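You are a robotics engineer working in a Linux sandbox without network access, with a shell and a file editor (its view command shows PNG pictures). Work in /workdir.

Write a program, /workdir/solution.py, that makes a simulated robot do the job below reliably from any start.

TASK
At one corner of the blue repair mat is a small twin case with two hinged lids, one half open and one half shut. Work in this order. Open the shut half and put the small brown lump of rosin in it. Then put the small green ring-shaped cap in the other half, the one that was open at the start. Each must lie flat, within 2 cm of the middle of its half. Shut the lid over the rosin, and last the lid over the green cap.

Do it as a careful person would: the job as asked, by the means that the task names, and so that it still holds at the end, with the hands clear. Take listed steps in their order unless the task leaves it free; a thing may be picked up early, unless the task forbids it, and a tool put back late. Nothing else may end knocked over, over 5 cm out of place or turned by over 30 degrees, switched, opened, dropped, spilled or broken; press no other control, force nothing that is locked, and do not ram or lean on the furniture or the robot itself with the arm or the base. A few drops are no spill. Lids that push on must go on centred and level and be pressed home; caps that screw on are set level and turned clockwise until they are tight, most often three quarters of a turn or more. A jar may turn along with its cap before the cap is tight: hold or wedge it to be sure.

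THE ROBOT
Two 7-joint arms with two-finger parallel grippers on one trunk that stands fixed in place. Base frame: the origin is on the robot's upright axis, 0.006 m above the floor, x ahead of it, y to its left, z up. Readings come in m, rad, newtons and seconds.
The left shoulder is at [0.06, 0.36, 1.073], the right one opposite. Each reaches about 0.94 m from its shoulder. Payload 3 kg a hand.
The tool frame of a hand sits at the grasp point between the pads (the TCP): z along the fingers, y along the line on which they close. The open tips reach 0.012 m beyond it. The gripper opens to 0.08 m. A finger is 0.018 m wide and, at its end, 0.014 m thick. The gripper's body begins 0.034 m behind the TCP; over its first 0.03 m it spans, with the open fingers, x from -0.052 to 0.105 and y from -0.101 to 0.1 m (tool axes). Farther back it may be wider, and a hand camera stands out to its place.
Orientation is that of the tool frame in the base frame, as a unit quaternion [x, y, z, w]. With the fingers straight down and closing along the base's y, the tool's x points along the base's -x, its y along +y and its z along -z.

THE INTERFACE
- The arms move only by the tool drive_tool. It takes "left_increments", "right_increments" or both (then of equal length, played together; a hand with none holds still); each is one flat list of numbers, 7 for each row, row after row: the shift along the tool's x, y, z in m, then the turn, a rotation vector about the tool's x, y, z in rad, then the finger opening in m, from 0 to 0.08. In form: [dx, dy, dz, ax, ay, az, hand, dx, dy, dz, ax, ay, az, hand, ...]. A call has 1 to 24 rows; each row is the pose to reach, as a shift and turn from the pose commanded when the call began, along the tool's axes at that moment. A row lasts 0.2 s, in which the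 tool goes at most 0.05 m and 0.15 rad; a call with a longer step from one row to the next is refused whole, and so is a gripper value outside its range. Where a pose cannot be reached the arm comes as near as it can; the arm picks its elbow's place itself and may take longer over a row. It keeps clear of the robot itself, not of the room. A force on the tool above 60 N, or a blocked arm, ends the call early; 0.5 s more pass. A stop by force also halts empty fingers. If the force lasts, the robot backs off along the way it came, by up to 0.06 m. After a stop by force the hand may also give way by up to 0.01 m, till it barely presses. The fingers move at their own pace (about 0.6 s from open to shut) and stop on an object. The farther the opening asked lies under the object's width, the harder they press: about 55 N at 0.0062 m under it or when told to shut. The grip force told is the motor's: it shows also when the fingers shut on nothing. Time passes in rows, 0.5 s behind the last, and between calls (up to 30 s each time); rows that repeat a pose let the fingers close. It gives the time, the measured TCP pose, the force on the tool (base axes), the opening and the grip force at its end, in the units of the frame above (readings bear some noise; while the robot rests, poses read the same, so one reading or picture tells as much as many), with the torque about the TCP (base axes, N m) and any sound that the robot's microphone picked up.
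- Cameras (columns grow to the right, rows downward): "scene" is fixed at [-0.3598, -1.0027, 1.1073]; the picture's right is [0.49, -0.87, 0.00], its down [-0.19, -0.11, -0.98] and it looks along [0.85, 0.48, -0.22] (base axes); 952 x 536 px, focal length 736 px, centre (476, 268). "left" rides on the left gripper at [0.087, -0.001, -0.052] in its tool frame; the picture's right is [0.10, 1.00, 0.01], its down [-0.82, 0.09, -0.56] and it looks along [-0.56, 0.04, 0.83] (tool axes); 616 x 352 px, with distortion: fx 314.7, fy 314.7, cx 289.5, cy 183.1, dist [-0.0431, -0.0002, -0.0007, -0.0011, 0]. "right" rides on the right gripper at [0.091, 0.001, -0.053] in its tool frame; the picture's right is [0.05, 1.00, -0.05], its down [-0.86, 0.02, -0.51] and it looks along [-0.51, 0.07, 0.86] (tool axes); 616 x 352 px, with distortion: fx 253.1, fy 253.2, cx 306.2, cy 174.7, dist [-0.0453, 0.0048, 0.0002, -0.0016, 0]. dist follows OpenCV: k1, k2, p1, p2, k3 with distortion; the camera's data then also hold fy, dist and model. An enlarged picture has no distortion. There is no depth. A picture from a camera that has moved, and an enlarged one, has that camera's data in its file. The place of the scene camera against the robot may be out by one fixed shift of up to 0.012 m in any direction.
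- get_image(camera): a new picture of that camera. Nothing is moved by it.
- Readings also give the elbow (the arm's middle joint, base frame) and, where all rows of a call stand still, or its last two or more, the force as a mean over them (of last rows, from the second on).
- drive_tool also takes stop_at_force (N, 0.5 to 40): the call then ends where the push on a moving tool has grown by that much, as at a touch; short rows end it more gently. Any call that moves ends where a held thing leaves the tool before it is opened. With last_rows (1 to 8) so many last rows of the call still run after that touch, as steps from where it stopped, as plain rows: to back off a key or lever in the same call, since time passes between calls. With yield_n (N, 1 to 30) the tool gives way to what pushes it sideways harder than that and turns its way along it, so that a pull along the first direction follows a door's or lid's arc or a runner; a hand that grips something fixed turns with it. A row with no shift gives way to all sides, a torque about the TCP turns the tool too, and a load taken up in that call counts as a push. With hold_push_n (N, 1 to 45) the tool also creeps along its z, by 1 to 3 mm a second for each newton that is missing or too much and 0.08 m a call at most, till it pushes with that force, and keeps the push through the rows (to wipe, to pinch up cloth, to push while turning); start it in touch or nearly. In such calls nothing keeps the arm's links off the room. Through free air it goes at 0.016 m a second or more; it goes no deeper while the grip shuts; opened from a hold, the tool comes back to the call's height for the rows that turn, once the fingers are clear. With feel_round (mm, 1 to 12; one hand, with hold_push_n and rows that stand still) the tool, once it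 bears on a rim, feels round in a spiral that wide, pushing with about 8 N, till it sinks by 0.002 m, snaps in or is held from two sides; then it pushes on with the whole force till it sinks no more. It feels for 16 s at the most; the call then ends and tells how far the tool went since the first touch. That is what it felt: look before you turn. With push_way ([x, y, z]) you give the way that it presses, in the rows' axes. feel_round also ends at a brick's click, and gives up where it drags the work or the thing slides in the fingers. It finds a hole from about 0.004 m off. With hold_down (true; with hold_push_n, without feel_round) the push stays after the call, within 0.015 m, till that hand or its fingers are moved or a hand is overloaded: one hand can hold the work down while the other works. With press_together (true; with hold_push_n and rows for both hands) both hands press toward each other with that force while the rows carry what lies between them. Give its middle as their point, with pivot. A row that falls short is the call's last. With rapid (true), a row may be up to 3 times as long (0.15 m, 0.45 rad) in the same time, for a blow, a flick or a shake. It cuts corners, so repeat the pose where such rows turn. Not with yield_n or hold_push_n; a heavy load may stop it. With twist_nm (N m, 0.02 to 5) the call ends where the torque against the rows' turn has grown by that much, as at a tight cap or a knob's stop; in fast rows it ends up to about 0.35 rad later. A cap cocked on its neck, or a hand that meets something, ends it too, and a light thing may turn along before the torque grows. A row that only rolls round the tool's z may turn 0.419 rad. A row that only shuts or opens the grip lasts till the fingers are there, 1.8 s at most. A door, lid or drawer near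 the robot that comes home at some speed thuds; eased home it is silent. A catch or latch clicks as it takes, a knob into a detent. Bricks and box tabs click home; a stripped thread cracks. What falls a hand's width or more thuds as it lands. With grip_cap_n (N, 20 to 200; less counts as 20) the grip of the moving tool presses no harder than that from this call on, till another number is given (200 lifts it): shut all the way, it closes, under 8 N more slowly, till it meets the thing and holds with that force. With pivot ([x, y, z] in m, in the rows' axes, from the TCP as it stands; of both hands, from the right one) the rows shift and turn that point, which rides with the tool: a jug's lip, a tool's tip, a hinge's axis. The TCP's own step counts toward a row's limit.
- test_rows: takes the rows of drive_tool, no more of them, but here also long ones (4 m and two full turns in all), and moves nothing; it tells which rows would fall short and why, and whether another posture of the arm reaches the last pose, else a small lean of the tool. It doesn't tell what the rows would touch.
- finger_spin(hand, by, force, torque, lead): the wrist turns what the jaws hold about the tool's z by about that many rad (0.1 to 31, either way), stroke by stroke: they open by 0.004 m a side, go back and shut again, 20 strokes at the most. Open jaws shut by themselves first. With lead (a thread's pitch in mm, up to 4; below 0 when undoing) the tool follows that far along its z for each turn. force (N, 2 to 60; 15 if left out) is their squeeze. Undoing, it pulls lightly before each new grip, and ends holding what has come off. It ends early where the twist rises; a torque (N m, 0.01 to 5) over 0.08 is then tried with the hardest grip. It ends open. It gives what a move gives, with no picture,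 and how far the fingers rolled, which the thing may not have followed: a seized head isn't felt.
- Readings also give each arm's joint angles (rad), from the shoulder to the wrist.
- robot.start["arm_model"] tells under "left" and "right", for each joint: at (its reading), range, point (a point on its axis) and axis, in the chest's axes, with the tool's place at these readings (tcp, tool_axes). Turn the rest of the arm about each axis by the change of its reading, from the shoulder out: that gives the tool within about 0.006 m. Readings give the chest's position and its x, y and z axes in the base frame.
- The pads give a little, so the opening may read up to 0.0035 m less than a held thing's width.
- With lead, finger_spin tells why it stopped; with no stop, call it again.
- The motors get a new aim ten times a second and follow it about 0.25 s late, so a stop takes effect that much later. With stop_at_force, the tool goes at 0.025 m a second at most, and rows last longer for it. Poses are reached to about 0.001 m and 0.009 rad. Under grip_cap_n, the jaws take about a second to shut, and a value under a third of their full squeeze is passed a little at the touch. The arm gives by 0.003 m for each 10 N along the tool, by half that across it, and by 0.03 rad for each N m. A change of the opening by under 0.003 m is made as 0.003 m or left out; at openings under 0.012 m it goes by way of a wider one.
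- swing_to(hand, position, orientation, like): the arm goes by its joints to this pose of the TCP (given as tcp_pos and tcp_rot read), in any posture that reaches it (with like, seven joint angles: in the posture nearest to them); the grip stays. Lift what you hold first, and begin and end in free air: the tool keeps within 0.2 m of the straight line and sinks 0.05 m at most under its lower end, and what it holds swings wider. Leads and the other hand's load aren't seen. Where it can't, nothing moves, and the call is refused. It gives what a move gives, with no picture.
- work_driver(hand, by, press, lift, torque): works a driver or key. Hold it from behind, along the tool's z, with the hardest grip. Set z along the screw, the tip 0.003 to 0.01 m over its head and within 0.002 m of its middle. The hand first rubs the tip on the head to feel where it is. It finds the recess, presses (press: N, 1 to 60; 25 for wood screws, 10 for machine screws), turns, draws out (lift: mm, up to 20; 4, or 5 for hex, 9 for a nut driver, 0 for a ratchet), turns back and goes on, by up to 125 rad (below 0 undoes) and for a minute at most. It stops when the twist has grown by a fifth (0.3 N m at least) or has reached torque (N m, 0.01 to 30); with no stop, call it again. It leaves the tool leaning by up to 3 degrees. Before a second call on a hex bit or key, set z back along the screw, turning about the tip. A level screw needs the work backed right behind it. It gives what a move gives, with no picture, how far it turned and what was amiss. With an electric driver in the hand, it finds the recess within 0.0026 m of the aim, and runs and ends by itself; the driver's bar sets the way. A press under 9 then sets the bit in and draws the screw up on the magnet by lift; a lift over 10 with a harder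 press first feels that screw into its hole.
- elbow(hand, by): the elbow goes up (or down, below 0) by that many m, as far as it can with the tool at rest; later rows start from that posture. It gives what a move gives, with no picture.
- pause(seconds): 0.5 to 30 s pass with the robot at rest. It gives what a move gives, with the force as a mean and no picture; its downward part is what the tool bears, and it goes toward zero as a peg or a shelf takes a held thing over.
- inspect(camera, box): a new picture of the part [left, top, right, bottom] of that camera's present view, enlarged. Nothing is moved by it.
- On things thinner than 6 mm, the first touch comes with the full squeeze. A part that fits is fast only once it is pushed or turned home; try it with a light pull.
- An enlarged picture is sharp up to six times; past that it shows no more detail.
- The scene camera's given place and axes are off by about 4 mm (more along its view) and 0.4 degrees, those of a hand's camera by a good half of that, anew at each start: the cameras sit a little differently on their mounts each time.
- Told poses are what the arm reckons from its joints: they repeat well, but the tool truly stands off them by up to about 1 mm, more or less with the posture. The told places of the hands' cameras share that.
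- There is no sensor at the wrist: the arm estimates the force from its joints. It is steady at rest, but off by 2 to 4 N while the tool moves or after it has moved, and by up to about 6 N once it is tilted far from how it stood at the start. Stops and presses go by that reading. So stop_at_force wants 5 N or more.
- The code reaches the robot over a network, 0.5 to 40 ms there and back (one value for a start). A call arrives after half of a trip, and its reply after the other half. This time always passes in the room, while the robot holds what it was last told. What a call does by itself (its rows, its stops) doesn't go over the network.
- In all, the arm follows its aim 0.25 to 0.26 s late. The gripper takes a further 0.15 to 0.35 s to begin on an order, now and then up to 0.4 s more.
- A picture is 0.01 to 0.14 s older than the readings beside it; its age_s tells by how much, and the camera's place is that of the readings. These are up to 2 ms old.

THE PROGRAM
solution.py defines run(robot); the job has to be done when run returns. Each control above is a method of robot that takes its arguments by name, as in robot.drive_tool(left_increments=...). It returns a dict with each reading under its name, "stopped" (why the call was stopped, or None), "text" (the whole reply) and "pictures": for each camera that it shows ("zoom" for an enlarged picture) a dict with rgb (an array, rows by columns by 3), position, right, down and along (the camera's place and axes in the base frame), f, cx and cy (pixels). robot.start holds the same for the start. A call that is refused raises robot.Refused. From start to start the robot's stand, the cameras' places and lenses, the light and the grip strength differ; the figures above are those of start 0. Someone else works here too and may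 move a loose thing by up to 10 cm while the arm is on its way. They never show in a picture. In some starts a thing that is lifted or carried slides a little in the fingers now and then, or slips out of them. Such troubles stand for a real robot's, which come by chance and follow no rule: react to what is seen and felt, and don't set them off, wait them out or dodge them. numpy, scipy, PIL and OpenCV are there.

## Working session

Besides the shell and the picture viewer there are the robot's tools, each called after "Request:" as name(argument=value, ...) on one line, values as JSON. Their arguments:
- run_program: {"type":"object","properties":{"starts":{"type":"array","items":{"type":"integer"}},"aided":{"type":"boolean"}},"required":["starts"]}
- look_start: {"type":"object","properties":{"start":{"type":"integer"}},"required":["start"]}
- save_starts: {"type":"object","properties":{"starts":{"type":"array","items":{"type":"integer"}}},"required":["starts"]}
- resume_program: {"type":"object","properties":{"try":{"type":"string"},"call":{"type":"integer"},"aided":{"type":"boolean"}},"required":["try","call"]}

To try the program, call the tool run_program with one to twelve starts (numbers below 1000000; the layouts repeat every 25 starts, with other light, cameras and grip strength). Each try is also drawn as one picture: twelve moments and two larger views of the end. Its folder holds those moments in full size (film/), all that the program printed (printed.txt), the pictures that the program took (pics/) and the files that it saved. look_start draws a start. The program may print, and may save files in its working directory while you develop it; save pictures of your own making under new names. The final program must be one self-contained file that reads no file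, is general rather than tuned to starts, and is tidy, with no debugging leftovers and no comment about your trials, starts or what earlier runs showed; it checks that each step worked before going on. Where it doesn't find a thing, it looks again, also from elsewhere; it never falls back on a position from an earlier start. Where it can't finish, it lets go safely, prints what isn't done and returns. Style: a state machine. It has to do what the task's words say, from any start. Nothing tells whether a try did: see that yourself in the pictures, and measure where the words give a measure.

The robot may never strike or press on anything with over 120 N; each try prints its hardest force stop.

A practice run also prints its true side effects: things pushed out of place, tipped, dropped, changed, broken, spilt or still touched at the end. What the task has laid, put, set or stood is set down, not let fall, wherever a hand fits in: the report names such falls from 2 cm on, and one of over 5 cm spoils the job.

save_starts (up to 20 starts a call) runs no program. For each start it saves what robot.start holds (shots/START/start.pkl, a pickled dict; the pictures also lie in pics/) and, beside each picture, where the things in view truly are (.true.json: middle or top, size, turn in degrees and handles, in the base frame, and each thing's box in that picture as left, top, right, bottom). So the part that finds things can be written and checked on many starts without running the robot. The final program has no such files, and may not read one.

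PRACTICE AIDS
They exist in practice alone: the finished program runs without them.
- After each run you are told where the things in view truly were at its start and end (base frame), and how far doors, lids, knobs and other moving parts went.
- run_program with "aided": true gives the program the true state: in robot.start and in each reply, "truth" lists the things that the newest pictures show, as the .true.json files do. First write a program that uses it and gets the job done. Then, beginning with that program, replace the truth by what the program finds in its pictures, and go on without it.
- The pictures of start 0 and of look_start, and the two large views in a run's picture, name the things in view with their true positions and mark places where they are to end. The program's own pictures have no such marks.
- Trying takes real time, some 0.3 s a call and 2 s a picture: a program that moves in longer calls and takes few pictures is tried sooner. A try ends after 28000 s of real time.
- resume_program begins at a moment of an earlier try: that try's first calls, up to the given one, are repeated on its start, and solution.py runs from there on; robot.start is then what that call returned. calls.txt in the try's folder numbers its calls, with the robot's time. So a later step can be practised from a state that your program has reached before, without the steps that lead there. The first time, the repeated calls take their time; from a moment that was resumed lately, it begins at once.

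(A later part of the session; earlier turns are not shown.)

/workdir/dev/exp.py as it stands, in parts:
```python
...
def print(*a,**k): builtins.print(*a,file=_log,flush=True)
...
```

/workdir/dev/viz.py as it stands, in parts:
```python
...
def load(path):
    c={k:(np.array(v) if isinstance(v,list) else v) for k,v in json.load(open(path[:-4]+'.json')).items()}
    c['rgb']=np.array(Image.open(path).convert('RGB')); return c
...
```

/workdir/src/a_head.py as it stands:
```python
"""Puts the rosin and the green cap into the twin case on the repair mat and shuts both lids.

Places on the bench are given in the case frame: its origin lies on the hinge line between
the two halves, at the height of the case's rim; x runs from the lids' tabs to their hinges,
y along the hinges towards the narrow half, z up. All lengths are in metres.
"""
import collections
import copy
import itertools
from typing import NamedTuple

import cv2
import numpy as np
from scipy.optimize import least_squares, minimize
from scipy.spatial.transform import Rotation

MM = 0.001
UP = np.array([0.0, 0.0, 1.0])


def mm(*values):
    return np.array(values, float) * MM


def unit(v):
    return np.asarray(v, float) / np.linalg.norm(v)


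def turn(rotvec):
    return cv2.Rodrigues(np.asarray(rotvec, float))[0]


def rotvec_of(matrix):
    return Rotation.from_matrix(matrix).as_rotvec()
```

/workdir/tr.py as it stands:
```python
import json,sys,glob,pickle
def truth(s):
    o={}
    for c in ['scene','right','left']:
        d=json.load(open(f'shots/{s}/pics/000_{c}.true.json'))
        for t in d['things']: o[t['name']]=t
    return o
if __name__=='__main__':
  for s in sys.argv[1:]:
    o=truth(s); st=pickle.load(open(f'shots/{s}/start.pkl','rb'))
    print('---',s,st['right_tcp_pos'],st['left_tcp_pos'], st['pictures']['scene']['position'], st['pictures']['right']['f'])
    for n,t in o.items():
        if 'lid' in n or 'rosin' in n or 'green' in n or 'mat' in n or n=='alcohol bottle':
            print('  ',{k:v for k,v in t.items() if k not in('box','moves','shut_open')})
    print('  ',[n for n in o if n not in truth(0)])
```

```bash
cd /workdir && sed -n 1,140p src/b_vision.py; cat dev/hook.py; cat xl; cat lg
```

```text
# ---------------------------------------------------------------- the shapes of the work

TABLE_Z, FLOOR_Z, TRAY_Z, RIM_Z, LID_Z = mm(-9.5, -5.8, -2.8, 0.0, 2.2)
LID_LENGTH, TAB_RADIUS = mm(46.5, 5.7)
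HINGE = mm(0, 0, 0.8)
CASE_MIDDLE = mm(-35, -5, 0)
MAT_OUTLINE = mm([0, 68], [-300, 68], [-300, -382], [0, -382], [0, -283], [-80, -283],
                 [-94, -271], [-94, -60], [0, -60])
TRAYS = (mm(-83.5, -48.1, -60.6, -9.0), mm(-83.5, -48.1, -7.8, 40.2))
BOX_FRONT, BOX_BACK = mm(-47.5, -2.1)
WALL = 2.0 * MM


class Half(NamedTuple):
    """One half of the case, with the y of its two outer sides."""
    name: str
    right: float
    left: float

    @property
    def middle(self):
        return np.array([(BOX_FRONT + BOX_BACK) / 2, (self.right + self.left) / 2, FLOOR_Z])

    @property
    def inside(self):
        """The length and width between its walls."""
        return np.array([BOX_BACK - BOX_FRONT, self.left - self.right]) - 2 * WALL


WIDE = Half("wide half", *mm(-57.7, 3.8))
NARROW = Half("narrow half", *mm(5.4, 47.3))


class Frame:
    """A level frame, given in the robot's base frame."""

    def __init__(self, x, y, z, yaw):
        self.origin = np.array([x, y, z])
        self.yaw = yaw
        self.axes = turn(UP * yaw)

    def to_base(self, points):
        return self.origin + np.asarray(points) @ self.axes.T

    def from_base(self, points):
        return (np.asarray(points) - self.origin) @ self.axes

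    def moved(self, x, y, z, yaw=0.0):
        return Frame(*self.to_base([x, y, z]), self.yaw + yaw)


# ---------------------------------------------------------------- seeing

class View:
    """A picture with its camera. Pixel coordinates count from the first pixel's middle."""

    def __init__(self, picture):
        self.rgb = np.ascontiguousarray(picture["rgb"], dtype=np.uint8)
        self.position = np.array(picture["position"], float)
        self.axes = np.array([picture["right"], picture["down"], picture["along"]], float).T
        self.focal = np.array([picture["f"], picture.get("fy", picture["f"])], float)
        self.centre = np.array([picture["cx"], picture["cy"]], float) - 0.5
        self.lens = np.array(picture.get("dist", np.zeros(5)), float)
        self.size = np.array(self.rgb.shape[1::-1])

    def remounted(self, mount):
        """The same view with the camera shifted and turned on its bracket."""
        view = copy.copy(self)
        view.position = self.position + self.axes @ mount[:3]
        view.axes = self.axes @ turn(mount[3:])
        return view

    def scale_at(self, point):
        """Pixels per metre at a point in the base frame."""
        return self.focal[0] / max((point - self.position) @ self.axes[:, 2], 0.03)

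    def project(self, points):
        """Pixels of points in the base frame, and whether the picture covers them."""
        local = (points - self.position) @ self.axes
        depth = np.maximum(local[..., 2], 0.01)
        x, y = local[..., 0] / depth, local[..., 1] / depth
        k1, k2, p1, p2, k3 = self.lens
        r2 = np.minimum(x * x + y * y, 4.0)
        gain = 1 + r2 * (k1 + r2 * (k2 + r2 * k3))
        bent = np.stack([x * gain + 2 * p1 * x * y + p2 * (r2 + 2 * x * x),
                         y * gain + 2 * p2 * x * y + p1 * (r2 + 2 * y * y)], -1)
        pixels = bent * self.focal + self.centre
        covered = (depth > 0.01) & (r2 < 4.0) & np.all((pixels >= 0) & (pixels <= self.size - 1), -1)
        return pixels, covered

    def sample(self, image, points):
        """Values of an image of this view at a two-dimensional array of points."""
        pixels, covered = self.project(points)
        return sample(image, pixels), covered


def sample(image, pixels):
    grid = np.clip(pixels, -1e4, 1e4).astype(np.float32)
    return cv2.remap(image, grid, None, cv2.INTER_LINEAR, borderMode=cv2.BORDER_REPLICATE)


def level_grid(xs, ys, z):
    x, y = np.meshgrid(xs, ys, indexing="ij")
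    return np.stack([x, y, np.full_like(x, z)], -1)


def is_blue(rgb, least_saturation=90):
    hue, saturation, value = cv2.split(cv2.cvtColor(rgb, cv2.COLOR_RGB2HSV))
    return (hue > 86) & (hue < 115) & (saturation > least_saturation) & (value > 45)


def is_wood(rgb):
    hue, saturation, value = cv2.split(cv2.cvtColor(rgb, cv2.COLOR_RGB2HSV))
    return (hue > 6) & (hue < 34) & (saturation > 60) & (value > 70)


def mat_template(step):
    """Points on and round the mat, and for each how much it belongs to the mat (0 to 1)."""
    low, high = MAT_OUTLINE.min(0) - 0.06, MAT_OUTLINE.max(0) + 0.06
    points = level_grid(np.arange(low[0], high[0], step), np.arange(low[1], high[1], step), FLOOR_Z)
    outline = MAT_OUTLINE.astype(np.float32)
    depth = [cv2.pointPolygonTest(outline, (float(x), float(y)), True) for x, y, _ in points.reshape(-1, 3)]
    return points, np.clip(np.reshape(depth, points.shape[:2]) / step + 0.5, 0, 1).astype(np.float32)


def mat_evidence(rgb):
    """Per pixel, the evidence for 'on the mat' and for 'beside it'. Clutter tells little."""
    blue, wood = is_blue(rgb, 150), is_wood(rgb)
    evidence = np.stack([1.2 * blue - 0.8 * wood - 0.2, 0.3 * wood - 1.0 * blue], -1)
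    return cv2.GaussianBlur(evidence.astype(np.float32), (0, 0), 1.5)


def find_mat(views):
    """The case frame, to about a centimetre, from the mat's outline; None if it is not seen."""
    layers = [(view, mat_evidence(view.rgb)) for view in views]

    def evidence_at(points):
        samples = [view.sample(evidence, points) for view, evidence in layers]
        return sum(values * covered[..., None] for values, covered in samples)


# ======== development wrapper (never part of the final program)
import pickle, time, traceback, inspect as _insp
np.set_printoptions(precision=1, suppress=True, linewidth=200)
_f = open('out.txt', 'w'); _S = {'T': {}, 'rec': [], 'job': None, 't': 0}
def _log(*a): print(*a, file=_f, flush=True)
def _true():
    T = _S['T']
    try:
        O = (np.array(T['left screw box lid']['pivot']) + T['right screw box lid']['pivot']) / 2
        d = O - T['silicone repair mat']['centre']
        return Frame(*O, np.arctan2(d[1], d[0]) - np.arctan2(156.7, 150))
    except KeyError: return None
def _take(r):
    for t in r.get('truth') or []: _S['T'][t['name']] = t
class _Robot:
    def __init__(s, r): s._r = r; s.start = r.start; s.Refused = r.Refused; _take(r.start)
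    def __getattr__(s, n):
        def call(**k):
            r = getattr(s._r, n)(**k); _take(r); _S['t'] = r.get('t', _S['t']); _S['r'] = r
            return r
        return call
def _wrap(owner, name, after=None, before=None):
    g = owner[name] if isinstance(owner, dict) else getattr(owner, name)
    def w(*a, **k):
        if before: before(*a, **k)
        r = g(*a, **k)
        if after: after(r, *a, **k)
        return r
    w.__name__ = name
    if isinstance(owner, dict): owner[name] = w
    else: setattr(owner, name, w)
def _shift(j):
    t = _true()
    if t is None: return ''
    t0 = _S.setdefault('t0', t)
    return '(%d %d %d)' % tuple(np.rint(t0.from_base(t.origin) * 1000))
def _play(r, arm, poses, opening=None, **k):
    j = _S['job']
    if j.arm is not arm: return _log('  idle', arm.side, arm.pose.position * 1000, r)
    A = j.frame.axes.T @ arm.pose.axes
    _S['rec'].append(('play', tuple(arm.aim), tuple(arm.pose), arm.joints, arm.force, arm.torque, arm.chain.place(arm.joints)[1:], j.frame.__dict__))
    heard = [l for l in _S['r']['text'].split('\n') if l.startswith('heard')]
    _log('  t%.1f n%d tips' % (_S['t'], len(poses)), j.tips() * 1000, 'att', np.degrees([np.arctan2(-A[1, 0], -A[0, 0]), np.arcsin(A[0, 2]), np.arcsin(A[1, 2])]), 'w%.1f g%.0f' % (arm.width * 1000, _S['r'][arm.side + '_grip_force']), 'F', arm.force @ j.frame.axes, 'M', arm.torque @ j.frame.axes, 'q4 %.2f' % arm.joints[3], 'lid', _S['T'].get('right screw box lid', {}).get('now'), _shift(j), (r or '')[11:75].replace(' hand)', ')').replace('the force on the tool changed by as much', 'touch'), *heard)
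_wrap(Arm, 'play', _play)
_wrap(Arm, 'take_posture', lambda r, a, q: _log('  posture got', a.joints.round(2).tolist()), lambda a, q: _log('  posture', a.joints.round(2).tolist(), q.round(2).tolist()))
def _ferr(f):
    t = _true()
    return '' if t is None else (t.from_base(f.origin) * 1000, round(float(np.degrees(np.angle(np.exp(1j * (f.yaw - t.yaw))))), 1))
_wrap(globals(), 'find_mat', lambda r, v: _log('  mat', r and _ferr(r)))
_wrap(globals(), 'fit_case', lambda r, m, h=None: (_log('  fit', _ferr(r[0]), 'mount', r[1] * 1000, 'res', np.array([np.median(abs(x.errors(*r))) for x in m])), _S['rec'].append(('fit', r[0].__dict__, r[1], h))))
_wrap(Job, 'match_case', lambda r, j, d, m: (_log('  match %.2f' % r.share, _ferr(r.frame)), _S['rec'].append(('match', r.view.__dict__, r.frame.__dict__, m, [a for a in j.angles.values()], dict(_S['T'])))))
def _lid(r, v, f, h):
    t = _S['T'].get(('right' if h is WIDE else 'left') + ' screw box lid', {}).get('now')
    _log('  lid', h.name, r, 'true', t); _S['rec'].append(('lid', v.__dict__, f.__dict__, h.name, t, r))
_wrap(globals(), 'lid_angle', _lid)
def _item(r, v, f, it, lo, hi, *a, **k):
    t = _S['T'].get('rosin lump' if it is ROSIN else 'green tube cap')
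    _log('  item', it.name, [(x.centre[:2] * 1000, round(float(x.heading)), round(float(x.misfit), 2)) for x in r[:3]], 'true', t and (f.from_base(t['centre']) * 1000, round(t['yaw'] - float(np.degrees(f.yaw))), t['tilt']))
    _S['rec'].append(('item', v.__dict__, f.__dict__, it.name, lo, hi, t, r and tuple(r[0][:3])))
_wrap(globals(), 'find_item', _item)
for _n, _g in list(vars(Job).items()):
    if callable(_g) and len(_insp.signature(_g).parameters) == 1 and _n not in ('tips', 'holding', 'left_tip_height', 'grasp_options', 'run', 'look_at_case'):
        _wrap(Job, _n, before=lambda j, n=_n: _log('STATE', n, 't', _S['t']))
def run(robot):
    j = _S['job'] = Job(_Robot(robot))
    try: j.run()
    except Exception: _log(traceback.format_exc()); print('CRASH')
    _log('END', j.to_do, dict(j.visits))
    pickle.dump(_S['rec'], open('rec.pkl', 'wb'))
#!/bin/bash
for d in "$@"; do echo == $d; awk '/  fit/{p=1} p' $d/out.txt | sed -e 's/ n[0-9]* tips \[[^]]*\]//' -e 's/q4 [0-9.]* //' | awk '/^      want/{sub(/^ +/,""); print prev, $0; prev=""; next} {if(prev!="")print prev; prev=$0} END{print prev}' | tr -s ' ' | cut -c1-200; done
#!/bin/bash
# usage: lg <run-prefix> [from-state-regex]
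d=$(ls -d /workdir/runs/$1* | tail -1)
cat $d/out.txt | tr -s ' ' | sed 's/array//g; s/\[ /[/g; s/ \]/]/g; s/ (right)//; s/ (left)//' | cut -c1-170 | awk -v p="${2:-.}" '$0~p{f=1} f'
```

```bash
cd /workdir && cat dev/x9.py; grep -n -i "stop\|137" runs/020_start14/out.txt | head -20; ls runs/015_start14 runs/015_start14/pics | head -60
```

```text
def pry_catch(self):
    arm = self.arm
    self.frame = F = _true()
    opening = 80 * MM
    toe, heel = np.array([-8.5 * MM, opening / 2, 11.7 * MM]), np.array([4 * MM, -opening / 2 - 10 * MM, 11.7 * MM])
    axes = turn(UP * np.radians(-32)) @ attitude(0, 3, 3.0)
    above = Pose(F.to_base(mm(-42, 5.8, 12) - axes @ toe), F.axes @ axes)
    self.drive(self.over_to(above), opening=opening, rest=2)
    def at(p): return F.from_base(arm.pose.position + arm.pose.axes @ p)
    arm.travel(above.raised(-7 * MM), step=2 * MM)
    zero = np.append(arm.force, arm.torque)
    self.lower(12 * MM)
    _log('      want touch', at(toe) * 1000, at(heel) * 1000)
    start = arm.pose
    C = np.array([0.15e-3, 0.15e-3, 0.3e-3, 0.018, 0.018, 0.018])
    plan = [(20, 0, -4), (35, 5, -4), (42, 10, -4), (44, 20, -4), (44, 25, -4), (44, 25, -4)] + [(44, 25 + 0.6 * L, L) for L in range(4, 56, 4)]
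    for D, H, L in plan:
        a, b = arm.pose.axes @ toe, arm.pose.axes @ heel
        fa, fb = F.axes @ [0, H, -L], F.axes @ [0, -H * 0.55, D + L]
        want = np.append(fa + fb, np.cross(a, fa) + np.cross(b, fb))
        step = -C * (want + zero - np.append(arm.force, arm.torque))
        u = unit(a - b)
        step[3:] += u * (0.5 * rotvec_of(start.axes @ arm.pose.axes.T) @ u - step[3:] @ u)
        if arm.move(Pose(arm.aim.position + step[:3], turn(step[3:]) @ arm.aim.axes), step=2 * MM): break
        w = np.append(arm.force, arm.torque) - zero
        m, r = (w[3:] - np.cross(b, w[:3])) @ F.axes, (a - b) @ F.axes
        _log('      want', (round(H), L), 'got', np.array([m[2] / r[0], -np.cross(m, r)[2] / (r @ r)]), 'toe', at(toe) * 1000, 'heel', at(heel) * 1000)
        if at(toe)[2] > 3 * MM or at(toe)[1] < 0 * MM: break
    arm.move(arm.pose, step=3 * MM)
    arm.travel(Pose(arm.pose.position + F.axes @ mm(0, 2, 4), arm.pose.axes), step=3 * MM)
    arm.travel(arm.pose.raised(0.02))
Job.pry_catch = pry_catch
102:  t137.8 n5 tips [ -19.8 -169.8    7.5] att [89.9 19.9  0.1] w79.9 g0 F [-0.8  0.3 -0.4] M [-0.  -0.2 -0.1] q4 2.13 lid -0.0 (0 0 0) 
runs/015_start14:
calls.txt
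film
film.png
out.txt
pics
printed.txt
rec.pkl
solution.py

runs/015_start14/pics:
000_left.json
000_left.png
000_right.json
000_right.png
000_scene.json
000_scene.png
005_zoom.json
005_zoom.png
008_zoom.json
008_zoom.png
010_zoom.json
010_zoom.png
026_zoom.json
026_zoom.png
027_zoom.json
027_zoom.png
044_zoom.json
044_zoom.png
045_zoom.json
045_zoom.png
061_zoom.json
061_zoom.png
062_zoom.json
062_zoom.png
078_zoom.json
078_zoom.png
079_zoom.json
079_zoom.png
095_zoom.json
095_zoom.png
096_zoom.json
096_zoom.png
```

View /workdir/runs/015_start14/pics/005_zoom.png

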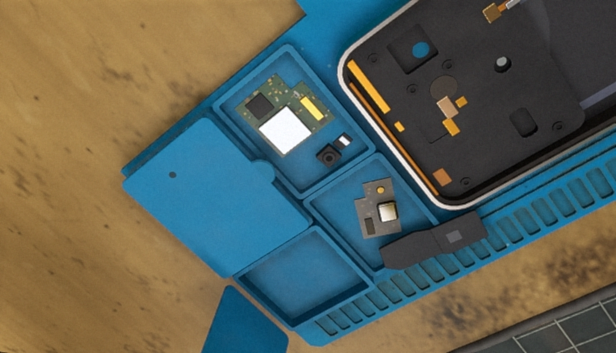

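View /workdir/runs/015_start14/pics/008_zoom.png

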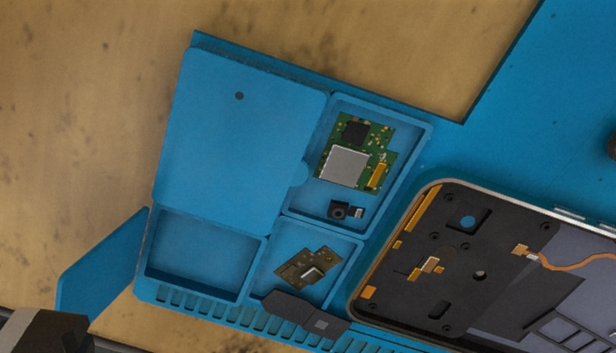

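View /workdir/runs/015_start14/film.png

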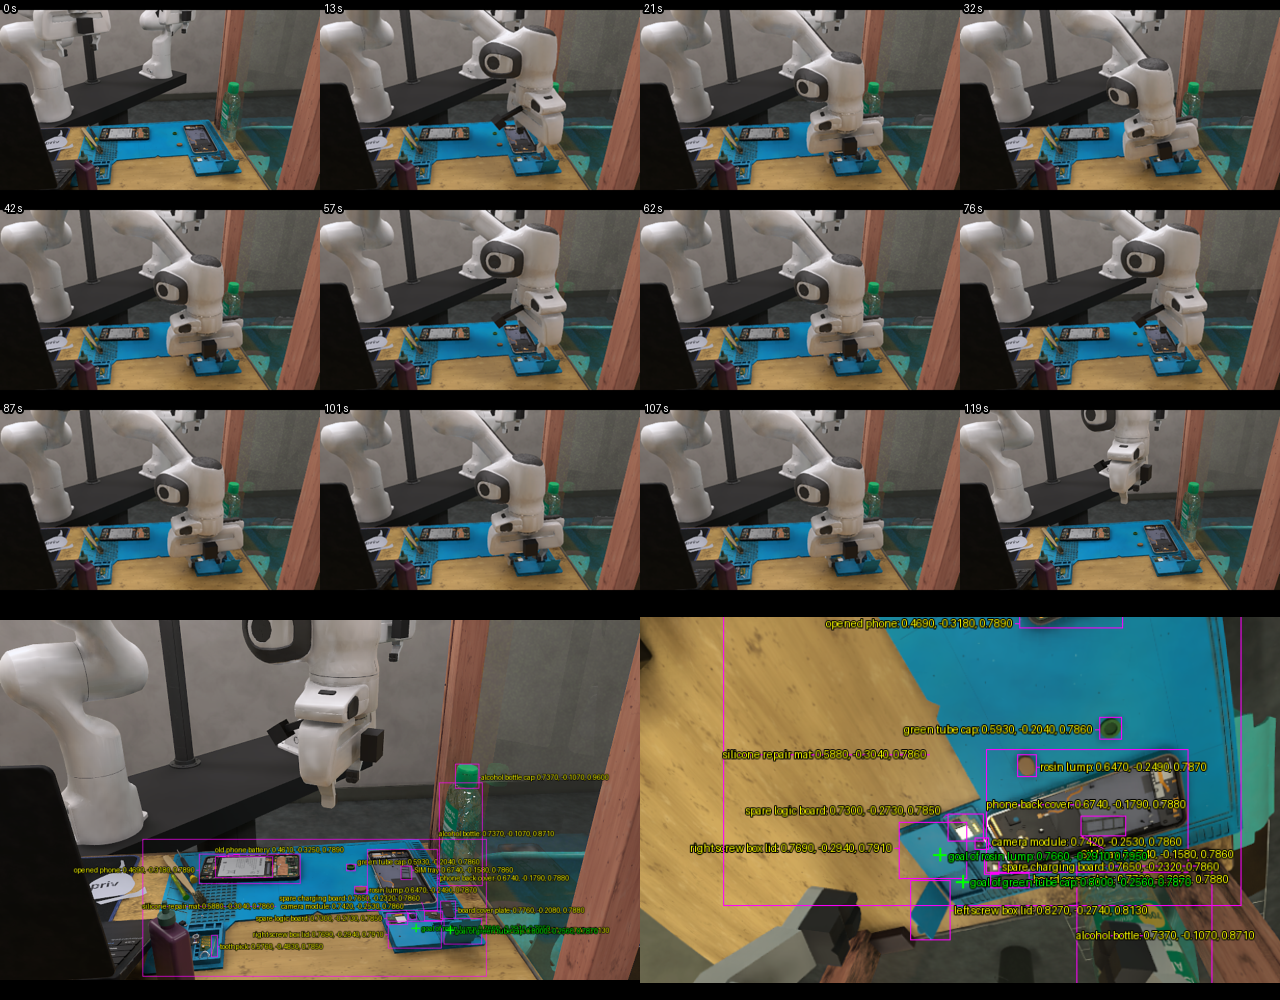

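```bash
cd /workdir && cat runs/020_start14/printed.txt | tail -5; awk '{print}' runs/020_start14/out.txt | tr -s ' ' | cut -c1-190 | grep -n -B4 -A3 "force\|block" | head -60
```

```text
Not done: open the shut half; put the rosin in; put the green cap in; shut the wide half; shut the narrow half
45- t62.0 n1 tips [ -20.7 -170.6 -10. ] att [89.8 0.1 24. ] w0.0 g17 F [-1.6 0.3 7.2] M [-0. 0. -0.] q4 2.13 lid -0.0 (0 0 0) 
46-RES n [0.407, 0.0, 0.913] h 14.10 F [-1.2 -1.4 6.9]
47- t63.1 n3 tips [ -20.7 -170.6 -10.1] att [90. 0.3 23.9] w0.0 g16 F [-6.4 -2.4 25.1] M [-0.1 0.2 -0.1] q4 2.13 lid -0.0 (0 0 0) 
48-RES pressed h 14.10 [-6. -4. 24.8]
49: t65.7 n10 tips [ -14.7 -170.5 -10. ] att [89.7 -0.2 23.3] w0.0 g0 F [-0.9 1.4 1.6] M [-0. 0.1 -0.1] q4 2.11 lid -0.0 (0 0 0) row 10 (right): the force on the tool passed its limit at 1
50- t67.8 n8 tips [ -14.7 -170.5 -9.9] att [89.8 -0.2 23.4] w0.0 g0 F [-1.5 -0. 3.6] M [-0. 0.1 -0.2] q4 2.11 lid -0.0 (0 0 0) 
51-RES drag [-0.4 -0.3 1.3] later [-1.1 -1.7 3.3] moved [0. 0. 0.] lag [0. 0. 0.]
52- t71.5 n16 tips [ -21.4 -171.1 -10.1] att [90.2 1.3 24.4] w0.0 g0 F [21.5 2.5 21.7] M [ 0. 0.1 -0. ] q4 2.15 lid -0.0 (0 0 0) 
```

```bash
cd /workdir && cat dev/base.py; cat dev/fake.py; ls shots shots/0 shots/0/pics; python3 - <<'E'
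import json,glob,numpy as np
np.set_printoptions(precision=1,suppress=True,linewidth=200)
for s in list(range(15))+[25,26,31,56]:
    T={}
    for f in glob.glob(f'shots/{s}/pics/*.true.json'):
        d=json.load(open(f))
        for t in (d if isinstance(d,list) else d.get('things',[])): T[t['name']]=t
    try:
        O=(np.array(T['left screw box lid']['pivot'])+T['right screw box lid']['pivot'])/2
        d=O-T['silicone repair mat']['centre']; yaw=np.arctan2(d[1],d[0])-np.arctan2(156.7,150)
    except KeyError as e: print(s,'no',e); continue
    R=np.array([[np.cos(yaw),-np.sin(yaw),0],[np.sin(yaw),np.cos(yaw),0],[0,0,1]])
    out=[]
    for n in ('spare logic board','camera module'):
        if n in T: t=T[n]; out+=[(np.array(t['centre'])-O)@R*1000,np.array(t['size'])*1000,round(t['yaw']-np.degrees(yaw))]
    print(s,O*1000,round(np.degrees(yaw)),*out)
    if s==0: print(T['right screw box lid'])
E
```

```text
import pickle,sys,numpy as np,cv2,glob
SRC=open('/workdir/src/a_head.py').read()+open('/workdir/src/b_vision.py').read()+open('/workdir/src/c_fit.py').read()
SRC=SRC.replace("    return angles[score.argmax()] if","    DBG[:]=[angles,score]\n    return angles[score.argmax()] if")
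DBG=[]
exec(SRC)
np.set_printoptions(precision=1,suppress=True,linewidth=200)
def mk(c,d):
    o=c.__new__(c); o.__dict__=d; return o
def recs(p): return pickle.load(open(p+'/rec.pkl','rb'))
def mosaic(ims,n,path):
    h=max(i.shape[0] for i in ims); w=max(i.shape[1] for i in ims)
    W=np.zeros((h*((len(ims)+n-1)//n),w*n,3),np.uint8)
    for k,i in enumerate(ims): W[h*(k//n):h*(k//n)+i.shape[0],w*(k%n):w*(k%n)+i.shape[1]]=i
    cv2.imwrite(path,W[...,::-1])
def crop(v,f,pts,sets,k=3):
    px=v.project(f.to_base(pts))[0]; lo=np.maximum(px.min(0)-12,0).astype(int); hi=(px.max(0)+12).astype(int)
    im=cv2.resize(v.rgb[lo[1]:hi[1],lo[0]:hi[0]],None,fx=k,fy=k,interpolation=cv2.INTER_CUBIC)
    for P,c in sets:
        for q in v.project(f.to_base(P))[0]:
            cv2.circle(im,tuple(((q-lo+0.5)*k-0.5).round().astype(int).tolist()),1,c,-1)
    return im
import sys,pickle,numpy as np,io,contextlib,time
sys.path.insert(0,'/workdir')
from tr import truth
exec(''.join(open('/workdir/src/'+n).read() for n in ('a_head.py','b_vision.py','c_fit.py','d_arm.py','e_job.py')))
np.set_printoptions(precision=1,suppress=True,linewidth=200)
def true_frame(T):
    O=(np.array(T['left screw box lid']['pivot'])+T['right screw box lid']['pivot'])/2
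    d=O-T['silicone repair mat']['centre']
    return Frame(*O,np.arctan2(d[1],d[0])-np.arctan2(156.7,150))
class Rob:
    class Refused(Exception): pass
def play(self,poses,opening=None,**k):
    j=self.job
    if opening is not None:
        self.opening=opening; st=j.st
        block={'pry_catch':.061,'lift_lid':.061}.get(st,0)
        if st in('pick_item','carry_item'): block=j.item.width-0.001
        self.width=min(max(opening,block),0.08)
    for p in poses:
        q=self.chain.follow(self.joints,p)
        if q is None:
            low=self.chain.low.copy(); self.chain.low[3]=0.62; q=self.chain.follow(self.joints,p); self.chain.low[:]=low
            if q is None: j.notes.append('UNREACH '+j.st); return None
        self.joints=q; self.pose=self.aim=p
        r=room_left(self.chain.balls(q),j.frame,np.vstack([TALL_THINGS,BENCH]))[:len(TALL_THINGS)]
        if r.min()<j.room[0]: j.room=(r.min(),int(r.argmin()),j.st)
        if j.arm is self:
            o=[a for a in j.arms if a is not self][0]; j.gap=min(j.gap,gap_between(self.chain.balls(q),o.chain.balls(o.joints)))
    if j.verbose: print('   ',j.st,j.tips()*1000 if j.arm else '',j.att() if j.arm else '',np.round(self.joints,2).tolist())
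Arm.play=play
def tp(a,q): a.job.notes.append('sw%.2f'%(q-a.joints)[2]); a.joints=q
Arm.take_posture=tp
class Fake(Job):
    verbose=sys.argv[-1]=='v'
    def att(s):
        A=s.frame.axes.T@s.arm.pose.axes; return np.round(np.degrees([np.arctan2(-A[1,0],-A[0,0]),np.arcsin(A[0,2]),np.arcsin(A[1,2])])).astype(int).tolist()
    def go(s,frame,places):
        s.frame=frame; s.places=places; s.notes=[]; s.room=(1,0,''); s.gap=1; s.angles[NARROW]=110.
        for a in s.arms: a.job=s
        state=s.choose_arm; s.cpu=0
        try:
            while state:
                s.st=state.__name__; t=time.process_time(); state=state(); s.cpu=max(s.cpu,time.process_time()-t)
        except Trouble as t: s.notes.append('FAIL %s: %s'%(s.st,t))
    def survey_case(s):
        for p,y in SURVEY: s.go_to_view(p,y)
        return s.pry_catch
    def lower(s,d,**k):
        g={'pry_catch':-.005,'press_lid_home':.002}.get(s.st,FLOOR_Z)
        s.arm.clicked=s.st=='press_lid_home'
        if s.st=='carry_item':
            s.places[s.item]=np.append(s.tips()[:2],-.004)
            if s.item is CAP: g=0
        s.arm.move(s.arm.aim.raised(g-s.tips()[2])); s.notes.append(s.st[:4]+str(s.att()).replace(' ','')+(str(np.round(s.tips()[:2]*1000).astype(int)) if s.st in('carry_item','press_lid_home') else '')); return 'touch'
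    def look_at_case(s):
        if s.st=='check_shutting' and not s.arm.clicked: s.notes.append('sw%s/%.0f>%.0f'%(str(s.att()).replace(' ',''),s.arm.width*1000,s.angles[s.half]))
        s.go_to_view(*CASE_VIEWS[0])
        if s.arm.clicked: s.angles[s.half]=0.
    def measure_lids(s,*h): return True
    def look_near(s,c,r): return Sighting(s.places[s.item],s.places['h'],0.1,np.zeros((0,3)))
    def press_home(s): return True
    def search_item(s):
        s.attempt('find '+s.item.name,2); s.go_to_view(*SEARCH_VIEWS[0]); s.sighting=s.look_near(0,0); return s.measure_item
def one(a):
    s,seed=a; rng=np.random.default_rng(seed*100+s); k=float(seed>0)
    r=Rob(); r.start=pickle.load(open(f'/workdir/shots/{s}/start.pkl','rb'))
    f=true_frame(truth(s)); d=k*rng.uniform(-1,1,4)*[.02,.02,.008,.08]; f=Frame(*(f.origin+d[:3]),f.yaw+d[3])
    global fit_case
    fit_case=lambda m,h=None:(f,np.zeros(6))
    j=Fake(r); pl={ROSIN:mm(-144,-75,-3),CAP:mm(-214,-83,-4),'h':90}
    if seed>1:
        for it in (ROSIN,CAP):
            pl[it]=pl[it]+[*rng.uniform(-.07,.07,2),0]; pl[it][1]=min(pl[it][1],-.055)
        pl['h']=rng.uniform(0,180)
    j.go(f,pl)
    return '%d/%d %s (%.0f %.0f %.0f°) room %.0f/%d/%s gap %.0f lifts %d cpu %.0f '%(s,seed,j.arm and j.arm.side[0],*f.origin[:2]*1000,np.degrees(f.yaw),j.room[0]*1000,j.room[1],j.room[2][:5],j.gap*1000,j.visits['lift the lid'],j.cpu),j.notes
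if __name__=='__main__':
    from multiprocessing import Pool
    S=eval(sys.argv[1]); seeds=eval(sys.argv[2]); mode=sys.argv[3] if len(sys.argv)>3 else ''
    Fake.verbose=mode=='v'
    n=0
    for h,notes in Pool().imap(one,[(s,k) for s in S for k in seeds]):
        bad=[x for x in notes if x[:4] in('FAIL','UNRE')]; n+=1
        if mode!='q': print(h,*notes)
        elif bad: print(h,*sorted(set(bad)))
    print(n,'done')
shots:
0
1
10
11
12
13
14
2
25
26
3
31
4
5
56
6
7
8
9

shots/0:
pics
start.pkl

shots/0/pics:
000_left.json
000_left.png
000_left.true.json
000_right.json
000_right.png
000_right.true.json
000_scene.json
000_scene.png
000_scene.true.json
0 [ 499.5 -778.   785. ] -83 [-65.8 -37.1  -6. ] [26. 24.  3.] -89 [-71.2 -14.3  -5. ] [ 7. 13.  4.] 98
{'name': 'right screw box lid', 'centre': [0.47, -0.758, 0.785], 'handles': [[0.467, -0.731, 0.785]], 'moves': 'turns', 'axis': [0.99, 0.12, 0.0], 'pivot': [0.473, -0.781, 0.785], 'now': -0.0, 'shut_open': [0.0, 110.0]}
1 [659.5 123.5 794. ] 6
2 [ 833. -326.  783.] -43
3 [ 480. -824.  793.] -86 [-65.8 -38.5  -5. ] [27. 25.  3.] -88 [-71.2 -15.1  -5. ] [ 7. 13.  4.] 99
4 [801. 333. 794.] -3
5 [ 855. -232.  783.] -42
6 [ 908. -168.  792.] -38
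7 [ 890.5 -274.   782. ] -43
8 [870.5 423.  798. ] -1
9 [ 826.5 -399.5  787. ] -50
10 [730. 147. 795.] -4
11 [ 861. -310.  799.] -44
12 [ 893.5 -295.5  785. ] -42
13 [709.5 129.  787. ] 2
14 [ 802. -292.  791.] -43
25 [ 499.5 -778.   785. ] -83 [-65.8 -37.1  -6. ] [26. 24.  3.] -89 [-71.2 -14.3  -5. ] [ 7. 13.  4.] 98
26 [659.5 123.5 794. ] 6
31 [ 908. -168.  792.] -38
56 [ 908. -168.  792.] -38
```

```bash
cd /workdir && for d in runs/01[2-5]_*; do echo -n "$d: "; awk '/STATE pry_catch/{c++} c==1 && /att/{n++; if(n==1){match($0,/att \[[^]]*\]/); a=substr($0,RSTART,RLENGTH); match($0,/q4 [0-9.]*/); q=substr($0,RSTART,RLENGTH)} if(n==4){match($0,/w[0-9.]* g[0-9]*/); g=substr($0,RSTART,RLENGTH)}} /STATE check_opening/{if(!m)m=n} END{print a,q,g,"steps",m-6,"pries",c}' $d/out.txt; done
```

```text
runs/012_start0: att [ 0.1 -0.   3.5] q4 2.19 w61.2 g55 steps 5 pries 1
runs/012_start1: att [ 0.3 -0.1  3.4] q4 1.49 w61.1 g50 steps 6 pries 1
runs/012_start4: att [-0.1 -0.3  3.1] q4 1.54 w61.0 g66 steps 6 pries 1
runs/012_start6: att [-0.   8.   3.5] q4 0.81 w61.1 g64 steps 6 pries 1
runs/013_start10: att [-0.1 -0.1  3.4] q4 0.96 w61.0 g50 steps 5 pries 1
runs/013_start12: att [ 0.3 -0.4  3.3] q4 0.98 w61.2 g59 steps 5 pries 1
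runs/013_start3: att [-0.1 -0.1  3.5] q4 2.13 w61.2 g58 steps 5 pries 1
runs/013_start4: att [-0.   0.2  3.2] q4 1.56 w61.0 g66 steps 6 pries 1
runs/013_start6: att [-0.4  7.8  3.4] q4 0.79 w61.1 g64 steps 6 pries 1
runs/013_start8: att [-0.1 -0.3  3.4] q4 1.09 w61.0 g60 steps 6 pries 1
runs/014_start12: att [0.1 0.1 3.6] q4 1.00 w61.2 g60 steps 6 pries 1
runs/014_start13: att [0.  0.3 3.6] q4 1.20 w61.2 g40 steps 6 pries 1
runs/014_start2: att [-0.1 -0.4  3.4] q4 1.45 w60.9 g68 steps 5 pries 1
runs/014_start26: att [ 0.2 -0.   3.8] q4 1.49 w61.0 g53 steps 6 pries 1
runs/014_start31: att [-0.1  8.1  3.6] q4 0.79 w61.2 g62 steps 5 pries 1
runs/014_start8: att [ 0.  -0.   3.4] q4 1.09 w61.0 g60 steps 6 pries 1
runs/015_start11: att [-0.2  0.   3.3] q4 1.28 w61.2 g30 steps 5 pries 1
runs/015_start14: att [ 0.  -0.1  3.5] q4 1.62 w61.3 g21 steps 5 pries 6
runs/015_start29: att [-0.1 -0.2  3.1] q4 1.54 w61.4 g32 steps 5 pries 6
runs/015_start5: att [0.3 0.2 3.4] q4 1.25 w61.4 g27 steps 4 pries 6
runs/015_start7: att [ 0.2 -0.   3.4] q4 1.00 w61.3 g24 steps 5 pries 1
runs/015_start9: att [-0.2  0.3  3.3] q4 1.50 w61.2 g40 steps 4 pries 1
```

```bash
cd /workdir && diff runs/014_start12/solution.py runs/015_start14/solution.py && echo same; for d in runs/014_start12 runs/014_start13 runs/015_start7 runs/015_start14 runs/016_start14; do echo == $d; awk '/STATE pry_catch/{c++} /STATE check_opening/{exit} c==1' $d/out.txt | tr -s ' ' | cut -c1-150 | head -16; done; sed -n 12,18p runs/015_start14/calls.txt | cut -c1-300
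```

```text
same
== runs/014_start12
STATE pry_catch t 18.1
 t21.2 n4 tips [-39.9 -27. 7.3] att [0.1 0.1 3.6] w67.9 g0 F [ 1. -2.5 1.4] M [ 0.2 0.1 -0.1] q4 1.00 
 t21.9 n1 tips [-39.9 -26.5 2. ] att [0.1 0.1 3.5] w67.9 g0 F [ 0.9 -0.9 0.4] M [-0. 0.1 -0.1] q4 0.99 
 t24.4 n12 tips [-39.3 -26.5 -5.1] att [-0. 0.1 3.6] w67.9 g0 F [ 1.2 -2. 2.4] M [ 0.1 0.1 -0.1] q4 0.98 row 10 (right): touch as
 fit (array([ 0.1, -0.2, -1.7]), -0.0) mount [ 1.3 1.2 1.1 -1.2 -1.6 -1.4] res [0.3 0.3 0.4]
 t25.9 n5 tips [-39.8 -26.7 -4.7] att [0.3 0.1 3.5] w61.2 g60 F [ 1.4 -2.3 4.7] M [-0.6 0.5 0.1] q4 0.98 
 t26.8 n1 tips [-39.8 -26.8 -5.1] att [ 0.5 -0.2 3.9] w61.2 g61 F [3. 0.8 3.7] M [-0.6 0.3 0.2] q4 0.99 
 t27.5 n1 tips [-39.7 -26.8 -5.3] att [ 0.3 -0.1 4.1] w61.2 g60 F [5.8 4.2 2.1] M [-0.8 0.2 0.2] q4 1.00 
 t28.2 n1 tips [-39.9 -27. -5.4] att [ 0.3 -0.1 4.3] w61.2 g60 F [6.4 5.8 2.1] M [-1.2 0.3 0.3] q4 1.00 
 t28.9 n1 tips [-40.2 -27.2 -5.9] att [ 0.3 -0.1 5.7] w61.2 g60 F [3.4 2.5 5.3] M [-0.8 0.2 0.1] q4 1.04 
 t29.6 n1 tips [-40.2 -26.9 -6.4] att [ 0.3 -0.2 7.1] w61.5 g60 F [2.9 0.8 6.3] M [-0.8 0.5 0.2] q4 1.07 
 t30.3 n1 tips [-40.1 -26.9 -6.5] att [ 0.2 -0.1 7.8] w61.5 g60 F [3.7 2.9 5.2] M [-1. 0.4 -0.1] q4 1.09 
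 t31.7 n1 tips [-40.4 -27. -7.6] att [ 0.2 -0.1 7.6] w71.3 g0 F [-0.2 -0.7 -0.8] M [ 0. 0.1 -0.1] q4 1.09 
 t32.4 n1 tips [-40.5 -27.1 8.1] att [ 0.2 -0. 9.2] w71.3 g0 F [ 0.3 -0.8 0.7] M [ 0.1 0. -0. ] q4 1.14 
== runs/014_start13
STATE pry_catch t 18.4
 t21.4 n4 tips [-39.6 -27.4 7.1] att [0. 0.3 3.6] w68.0 g0 F [-0.1 -0.9 1.8] M [-0. -0. 0.] q4 1.20 
 t22.1 n1 tips [-40.1 -26.4 1.9] att [ 0.1 -0.2 3.6] w68.0 g0 F [-0. -1.4 1.2] M [ 0.2 -0. -0.1] q4 1.19 
 t24.2 n12 tips [-40.3 -26.8 -3.1] att [ 0.1 -0.3 3.7] w67.9 g0 F [ 0.5 -1.7 1.3] M [ 0.1 0.1 -0.1] q4 1.19 row 8 (right): touch as 
 fit (array([ 0.1, 0. , -0.4]), 0.0) mount [ 0.7 -0.6 -3.5 -0.2 -2.3 -1.3] res [0.3 0.3 0.3]
 t25.8 n5 tips [-40.2 -26.7 -4.6] att [ 0.3 -0.2 3.6] w61.2 g40 F [-0.8 -3.1 5.1] M [0.1 0.1 0.1] q4 1.18 
 t26.5 n1 tips [-40.1 -26.8 -5.1] att [ 0.3 -0.1 3.9] w61.2 g40 F [-1.2 -2.8 3.2] M [ 0.2 -0.1 0.2] q4 1.19 
 t27.2 n1 tips [-40.2 -26.8 -5.3] att [ 0.3 -0.2 4.1] w61.2 g40 F [1.6 0.3 2.1] M [-0.6 0.2 -0.1] q4 1.19 
 t27.9 n1 tips [-40.2 -26.8 -6.1] att [ 0.3 -0.3 4.8] w61.4 g40 F [2. 2. 5.3] M [-1.1 0.1 0.1] q4 1.20 
 t28.6 n1 tips [-39.8 -26.8 -6.9] att [ 0.3 -0.3 7.1] w61.6 g41 F [-2.5 -2. 5.9] M [ 0.1 0.1 -0.1] q4 1.24 
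 t29.3 n1 tips [-39.8 -26.8 -7. ] att [ 0.3 -0.3 7.6] w61.6 g40 F [-1.6 -0.6 6.1] M [-0.4 0.1 -0.1] q4 1.24 
 t30.0 n1 tips [-39.9 -26.7 -7. ] att [ 0.1 -0.3 8.4] w61.7 g40 F [-0.3 0. 6.3] M [-0.6 0.3 -0.1] q4 1.25 
 t32.0 n1 tips [-39.9 -26.8 -8.1] att [ 0.3 -0.4 8. ] w71.6 g0 F [ 0.9 -0.6 0. ] M [ 0. -0. 0.] q4 1.25 
 t32.7 n1 tips [-40.7 -26.2 7. ] att [ 0.3 -0.3 9.5] w71.6 g0 F [-1. -0.5 0. ] M [ 0.2 -0.1 -0.1] q4 1.28 
== runs/015_start7
STATE pry_catch t 18.5
 t21.5 n4 tips [-40. -26.8 7.4] att [ 0.2 -0. 3.4] w68.0 g0 F [0.1 0.1 0. ] M [-0. 0. -0.2] q4 1.00 
 t22.2 n1 tips [-40.3 -26.6 1.9] att [-0.3 0. 3.4] w68.0 g0 F [ 0.1 0.4 -0.2] M [-0.2 0. -0.3] q4 1.00 
 t24.3 n12 tips [-40.1 -26.4 -3.1] att [-0.3 0. 3.4] w68.0 g0 F [-1. 0.2 0.4] M [-0.3 -0. -0.1] q4 0.99 row 8 (right): touch as 
 fit (array([ 0.3, -0.3, -0.8]), -0.1) mount [ 0.8 2.9 1.2 -1.6 -2.9 -2.3] res [0.3 0.4 0.3]
 t25.9 n5 tips [-39.9 -26.5 -4.4] att [ 0.1 -0. 3.4] w61.3 g24 F [-0.3 -0.4 2.9] M [-0.1 -0. 0.1] q4 0.99 
 t26.6 n1 tips [-39.8 -26.6 -4.8] att [ 0.2 -0.1 3.8] w61.3 g24 F [4.5 4.2 1.5] M [-0.4 0. -0. ] q4 1.00 
 t27.3 n1 tips [-40. -26.7 -5. ] att [ 0.2 -0.1 4.4] w61.6 g24 F [1.5 2.5 4.4] M [-0.7 0.3 0.1] q4 1.01 
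 t28.0 n1 tips [-40.1 -26.8 -6.4] att [ 0.2 -0.1 5.6] w61.6 g24 F [1.4 2.6 3.1] M [-0.8 -0. 0.2] q4 1.04 
 t28.8 n1 tips [-39.8 -26.9 -6.9] att [ 0.1 -0.2 7.2] w61.9 g24 F [-0.2 0.2 6.1] M [-0.6 0.3 0.2] q4 1.08 
 t29.5 n1 tips [-39.8 -26.9 -7.1] att [ 0.1 -0.1 7.8] w61.9 g24 F [1.5 3.2 3.9] M [-0.7 0.3 -0.1] q4 1.10 
 t31.5 n1 tips [-39.9 -27. -7.8] att [ 0.1 -0.2 7.6] w71.7 g0 F [ 0.3 1.1 -0.1] M [-0.2 0.2 -0.1] q4 1.09 
 t32.2 n1 tips [-40.3 -27.2 8.9] att [0.1 0.1 8.5] w71.7 g0 F [ 0. 0.6 -1.4] M [-0.1 0.1 -0.1] q4 1.14 
== runs/015_start14
STATE pry_catch t 18.4
 t21.3 n4 tips [-40.6 -27. 7.4] att [ 0. -0.1 3.5] w68.0 g0 F [ 0.4 0.9 -0.4] M [0. 0. 0.1] q4 1.62 
 t22.0 n1 tips [-39.5 -27. 1.4] att [ 0. -0.1 3.5] w68.0 g0 F [0.3 0.7 0.6] M [-0.1 0.1 0.2] q4 1.62 
 t24.7 n12 tips [-39.2 -26.7 -5.9] att [-0. -0. 3.9] w68.0 g0 F [ 0.4 0.1 -0.3] M [0. 0.1 0.2] q4 1.62 row 11 (right): touch as
 fit (array([-0.3, 0.2, -0.9]), 0.4) mount [ 4.1 2.2 1.5 -0.6 3.9 -2.5] res [0.3 0.4 0.4]
 t26.2 n5 tips [-38.9 -26.7 -4.9] att [-0. -0.1 3.7] w61.3 g21 F [-0.7 -3.6 2.7] M [ 0.9 -0.1 0.2] q4 1.61 
 t26.9 n1 tips [-39. -27.1 -4.8] att [0. 0. 3.7] w61.6 g21 F [3.9 2.4 2. ] M [-1. 0.1 0.2] q4 1.62 
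 t27.6 n1 tips [-39. -27.2 -5.1] att [0. 0.1 4. ] w61.6 g21 F [ 1. -1.4 6.1] M [-0.6 0.1 -0.1] q4 1.62 
 t28.4 n1 tips [-38.8 -27.3 -5.8] att [-0.1 0.1 4.6] w61.6 g21 F [2.9 3.1 2.9] M [-0.9 -0. -0. ] q4 1.63 
 t29.1 n1 tips [-38.9 -27.3 -6.9] att [-0.1 -0. 5.5] w61.6 g21 F [4.4 3.9 4.1] M [-1.1 0.1 0. ] q4 1.64 
 t29.8 n1 tips [-38.8 -30.7 -7.7] att [0. 0.1 8.4] w54.0 g10 F [ 0.5 -9.2 5.6] M [-0.1 -0.1 0.2] q4 1.69 
 t32.0 n1 tips [-39.2 -31.6 -8.9] att [-0.1 -0. 8.6] w71.0 g0 F [ 0.8 -0. -0.1] M [0.1 0.1 0.1] q4 1.70 
 t32.7 n1 tips [-40.1 -26.7 8.6] att [-0.1 -0. 8.6] w71.0 g0 F [ 1. 1.1 -1. ] M [0. 0.2 0. ] q4 1.69 
== runs/016_start14
12 26.2 s drive_tool
13 26.9 s drive_tool
14 27.6 s drive_tool
15 28.4 s drive_tool
16 29.1 s drive_tool
17 29.8 s drive_tool
18 32.0 s drive_toolawk: fatal: cannot open file `runs/016_start14/out.txt' for reading: No such file or directory
```

```bash
cd /workdir && for d in runs/01[2-5]_*; do echo -n "$d shut-grip: "; grep -o "w-\?0\.[0-9] g[0-9]*" $d/out.txt | awk '{print $2}' | sort | uniq -c | sort -rn | head -2 | tr -s ' \n' ' '; echo -n " | latch: "; awk '/STATE press_lid_home/{p=1;m=0} p&&/ F \[/{match($0,/F \[[^]]*\]/); s=substr($0,RSTART+3,RLENGTH-4); split(s,a," "); if($0~/click/){printf "%s..%s  ",m,a[3]; p=0} m=a[3]}' $d/out.txt; echo; done
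```

```text
runs/012_start0 shut-grip:  6 g2 6 g18  | latch: 
runs/012_start1 shut-grip:  12 g0 7 g2  | latch: 
runs/012_start4 shut-grip:  | latch: 
runs/012_start6 shut-grip:  2 g12 1 g11  | latch: 
runs/013_start10 shut-grip:  10 g0 3 g38  | latch: 
runs/013_start12 shut-grip:  7 g12 6 g22  | latch: 
runs/013_start3 shut-grip:  6 g44 4 g4  | latch: 
runs/013_start4 shut-grip:  4 g16 3 g12  | latch: 
runs/013_start6 shut-grip:  7 g12 3 g13  | latch: 
runs/013_start8 shut-grip:  7 g6 4 g13  | latch: 
runs/014_start12 shut-grip:  8 g22 7 g11  | latch: 10...12.9  18.8..19.1  
runs/014_start13 shut-grip:  7 g15 6 g19  | latch: 13.5..17.  15.2..17.2  
runs/014_start2 shut-grip:  8 g18 5 g23  | latch: 13.2..16.8  10.9..12.7  
runs/014_start26 shut-grip:  6 g10 5 g15  | latch: -0.3..-0.4  0.6..1.1  
runs/014_start31 shut-grip:  7 g12 5 g19  | latch: 2.5..3.6  1.9..4.6  
runs/014_start8 shut-grip:  11 g6 9 g13  | latch: 36.2..37.3  25.4..27.9  
runs/015_start11 shut-grip:  16 g0 7 g1  | latch: 8.6..9.7  13.2..16.6  
runs/015_start14 shut-grip:  | latch: 
runs/015_start29 shut-grip:  | latch: 
runs/015_start5 shut-grip:  | latch: 
runs/015_start7 shut-grip:  13 g0  | latch: 0.7..0.5  0.6..1.2  
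runs/015_start9 shut-grip:  8 g23 8 g14  | latch: 6.6..9.1  10.7..13.6  
```

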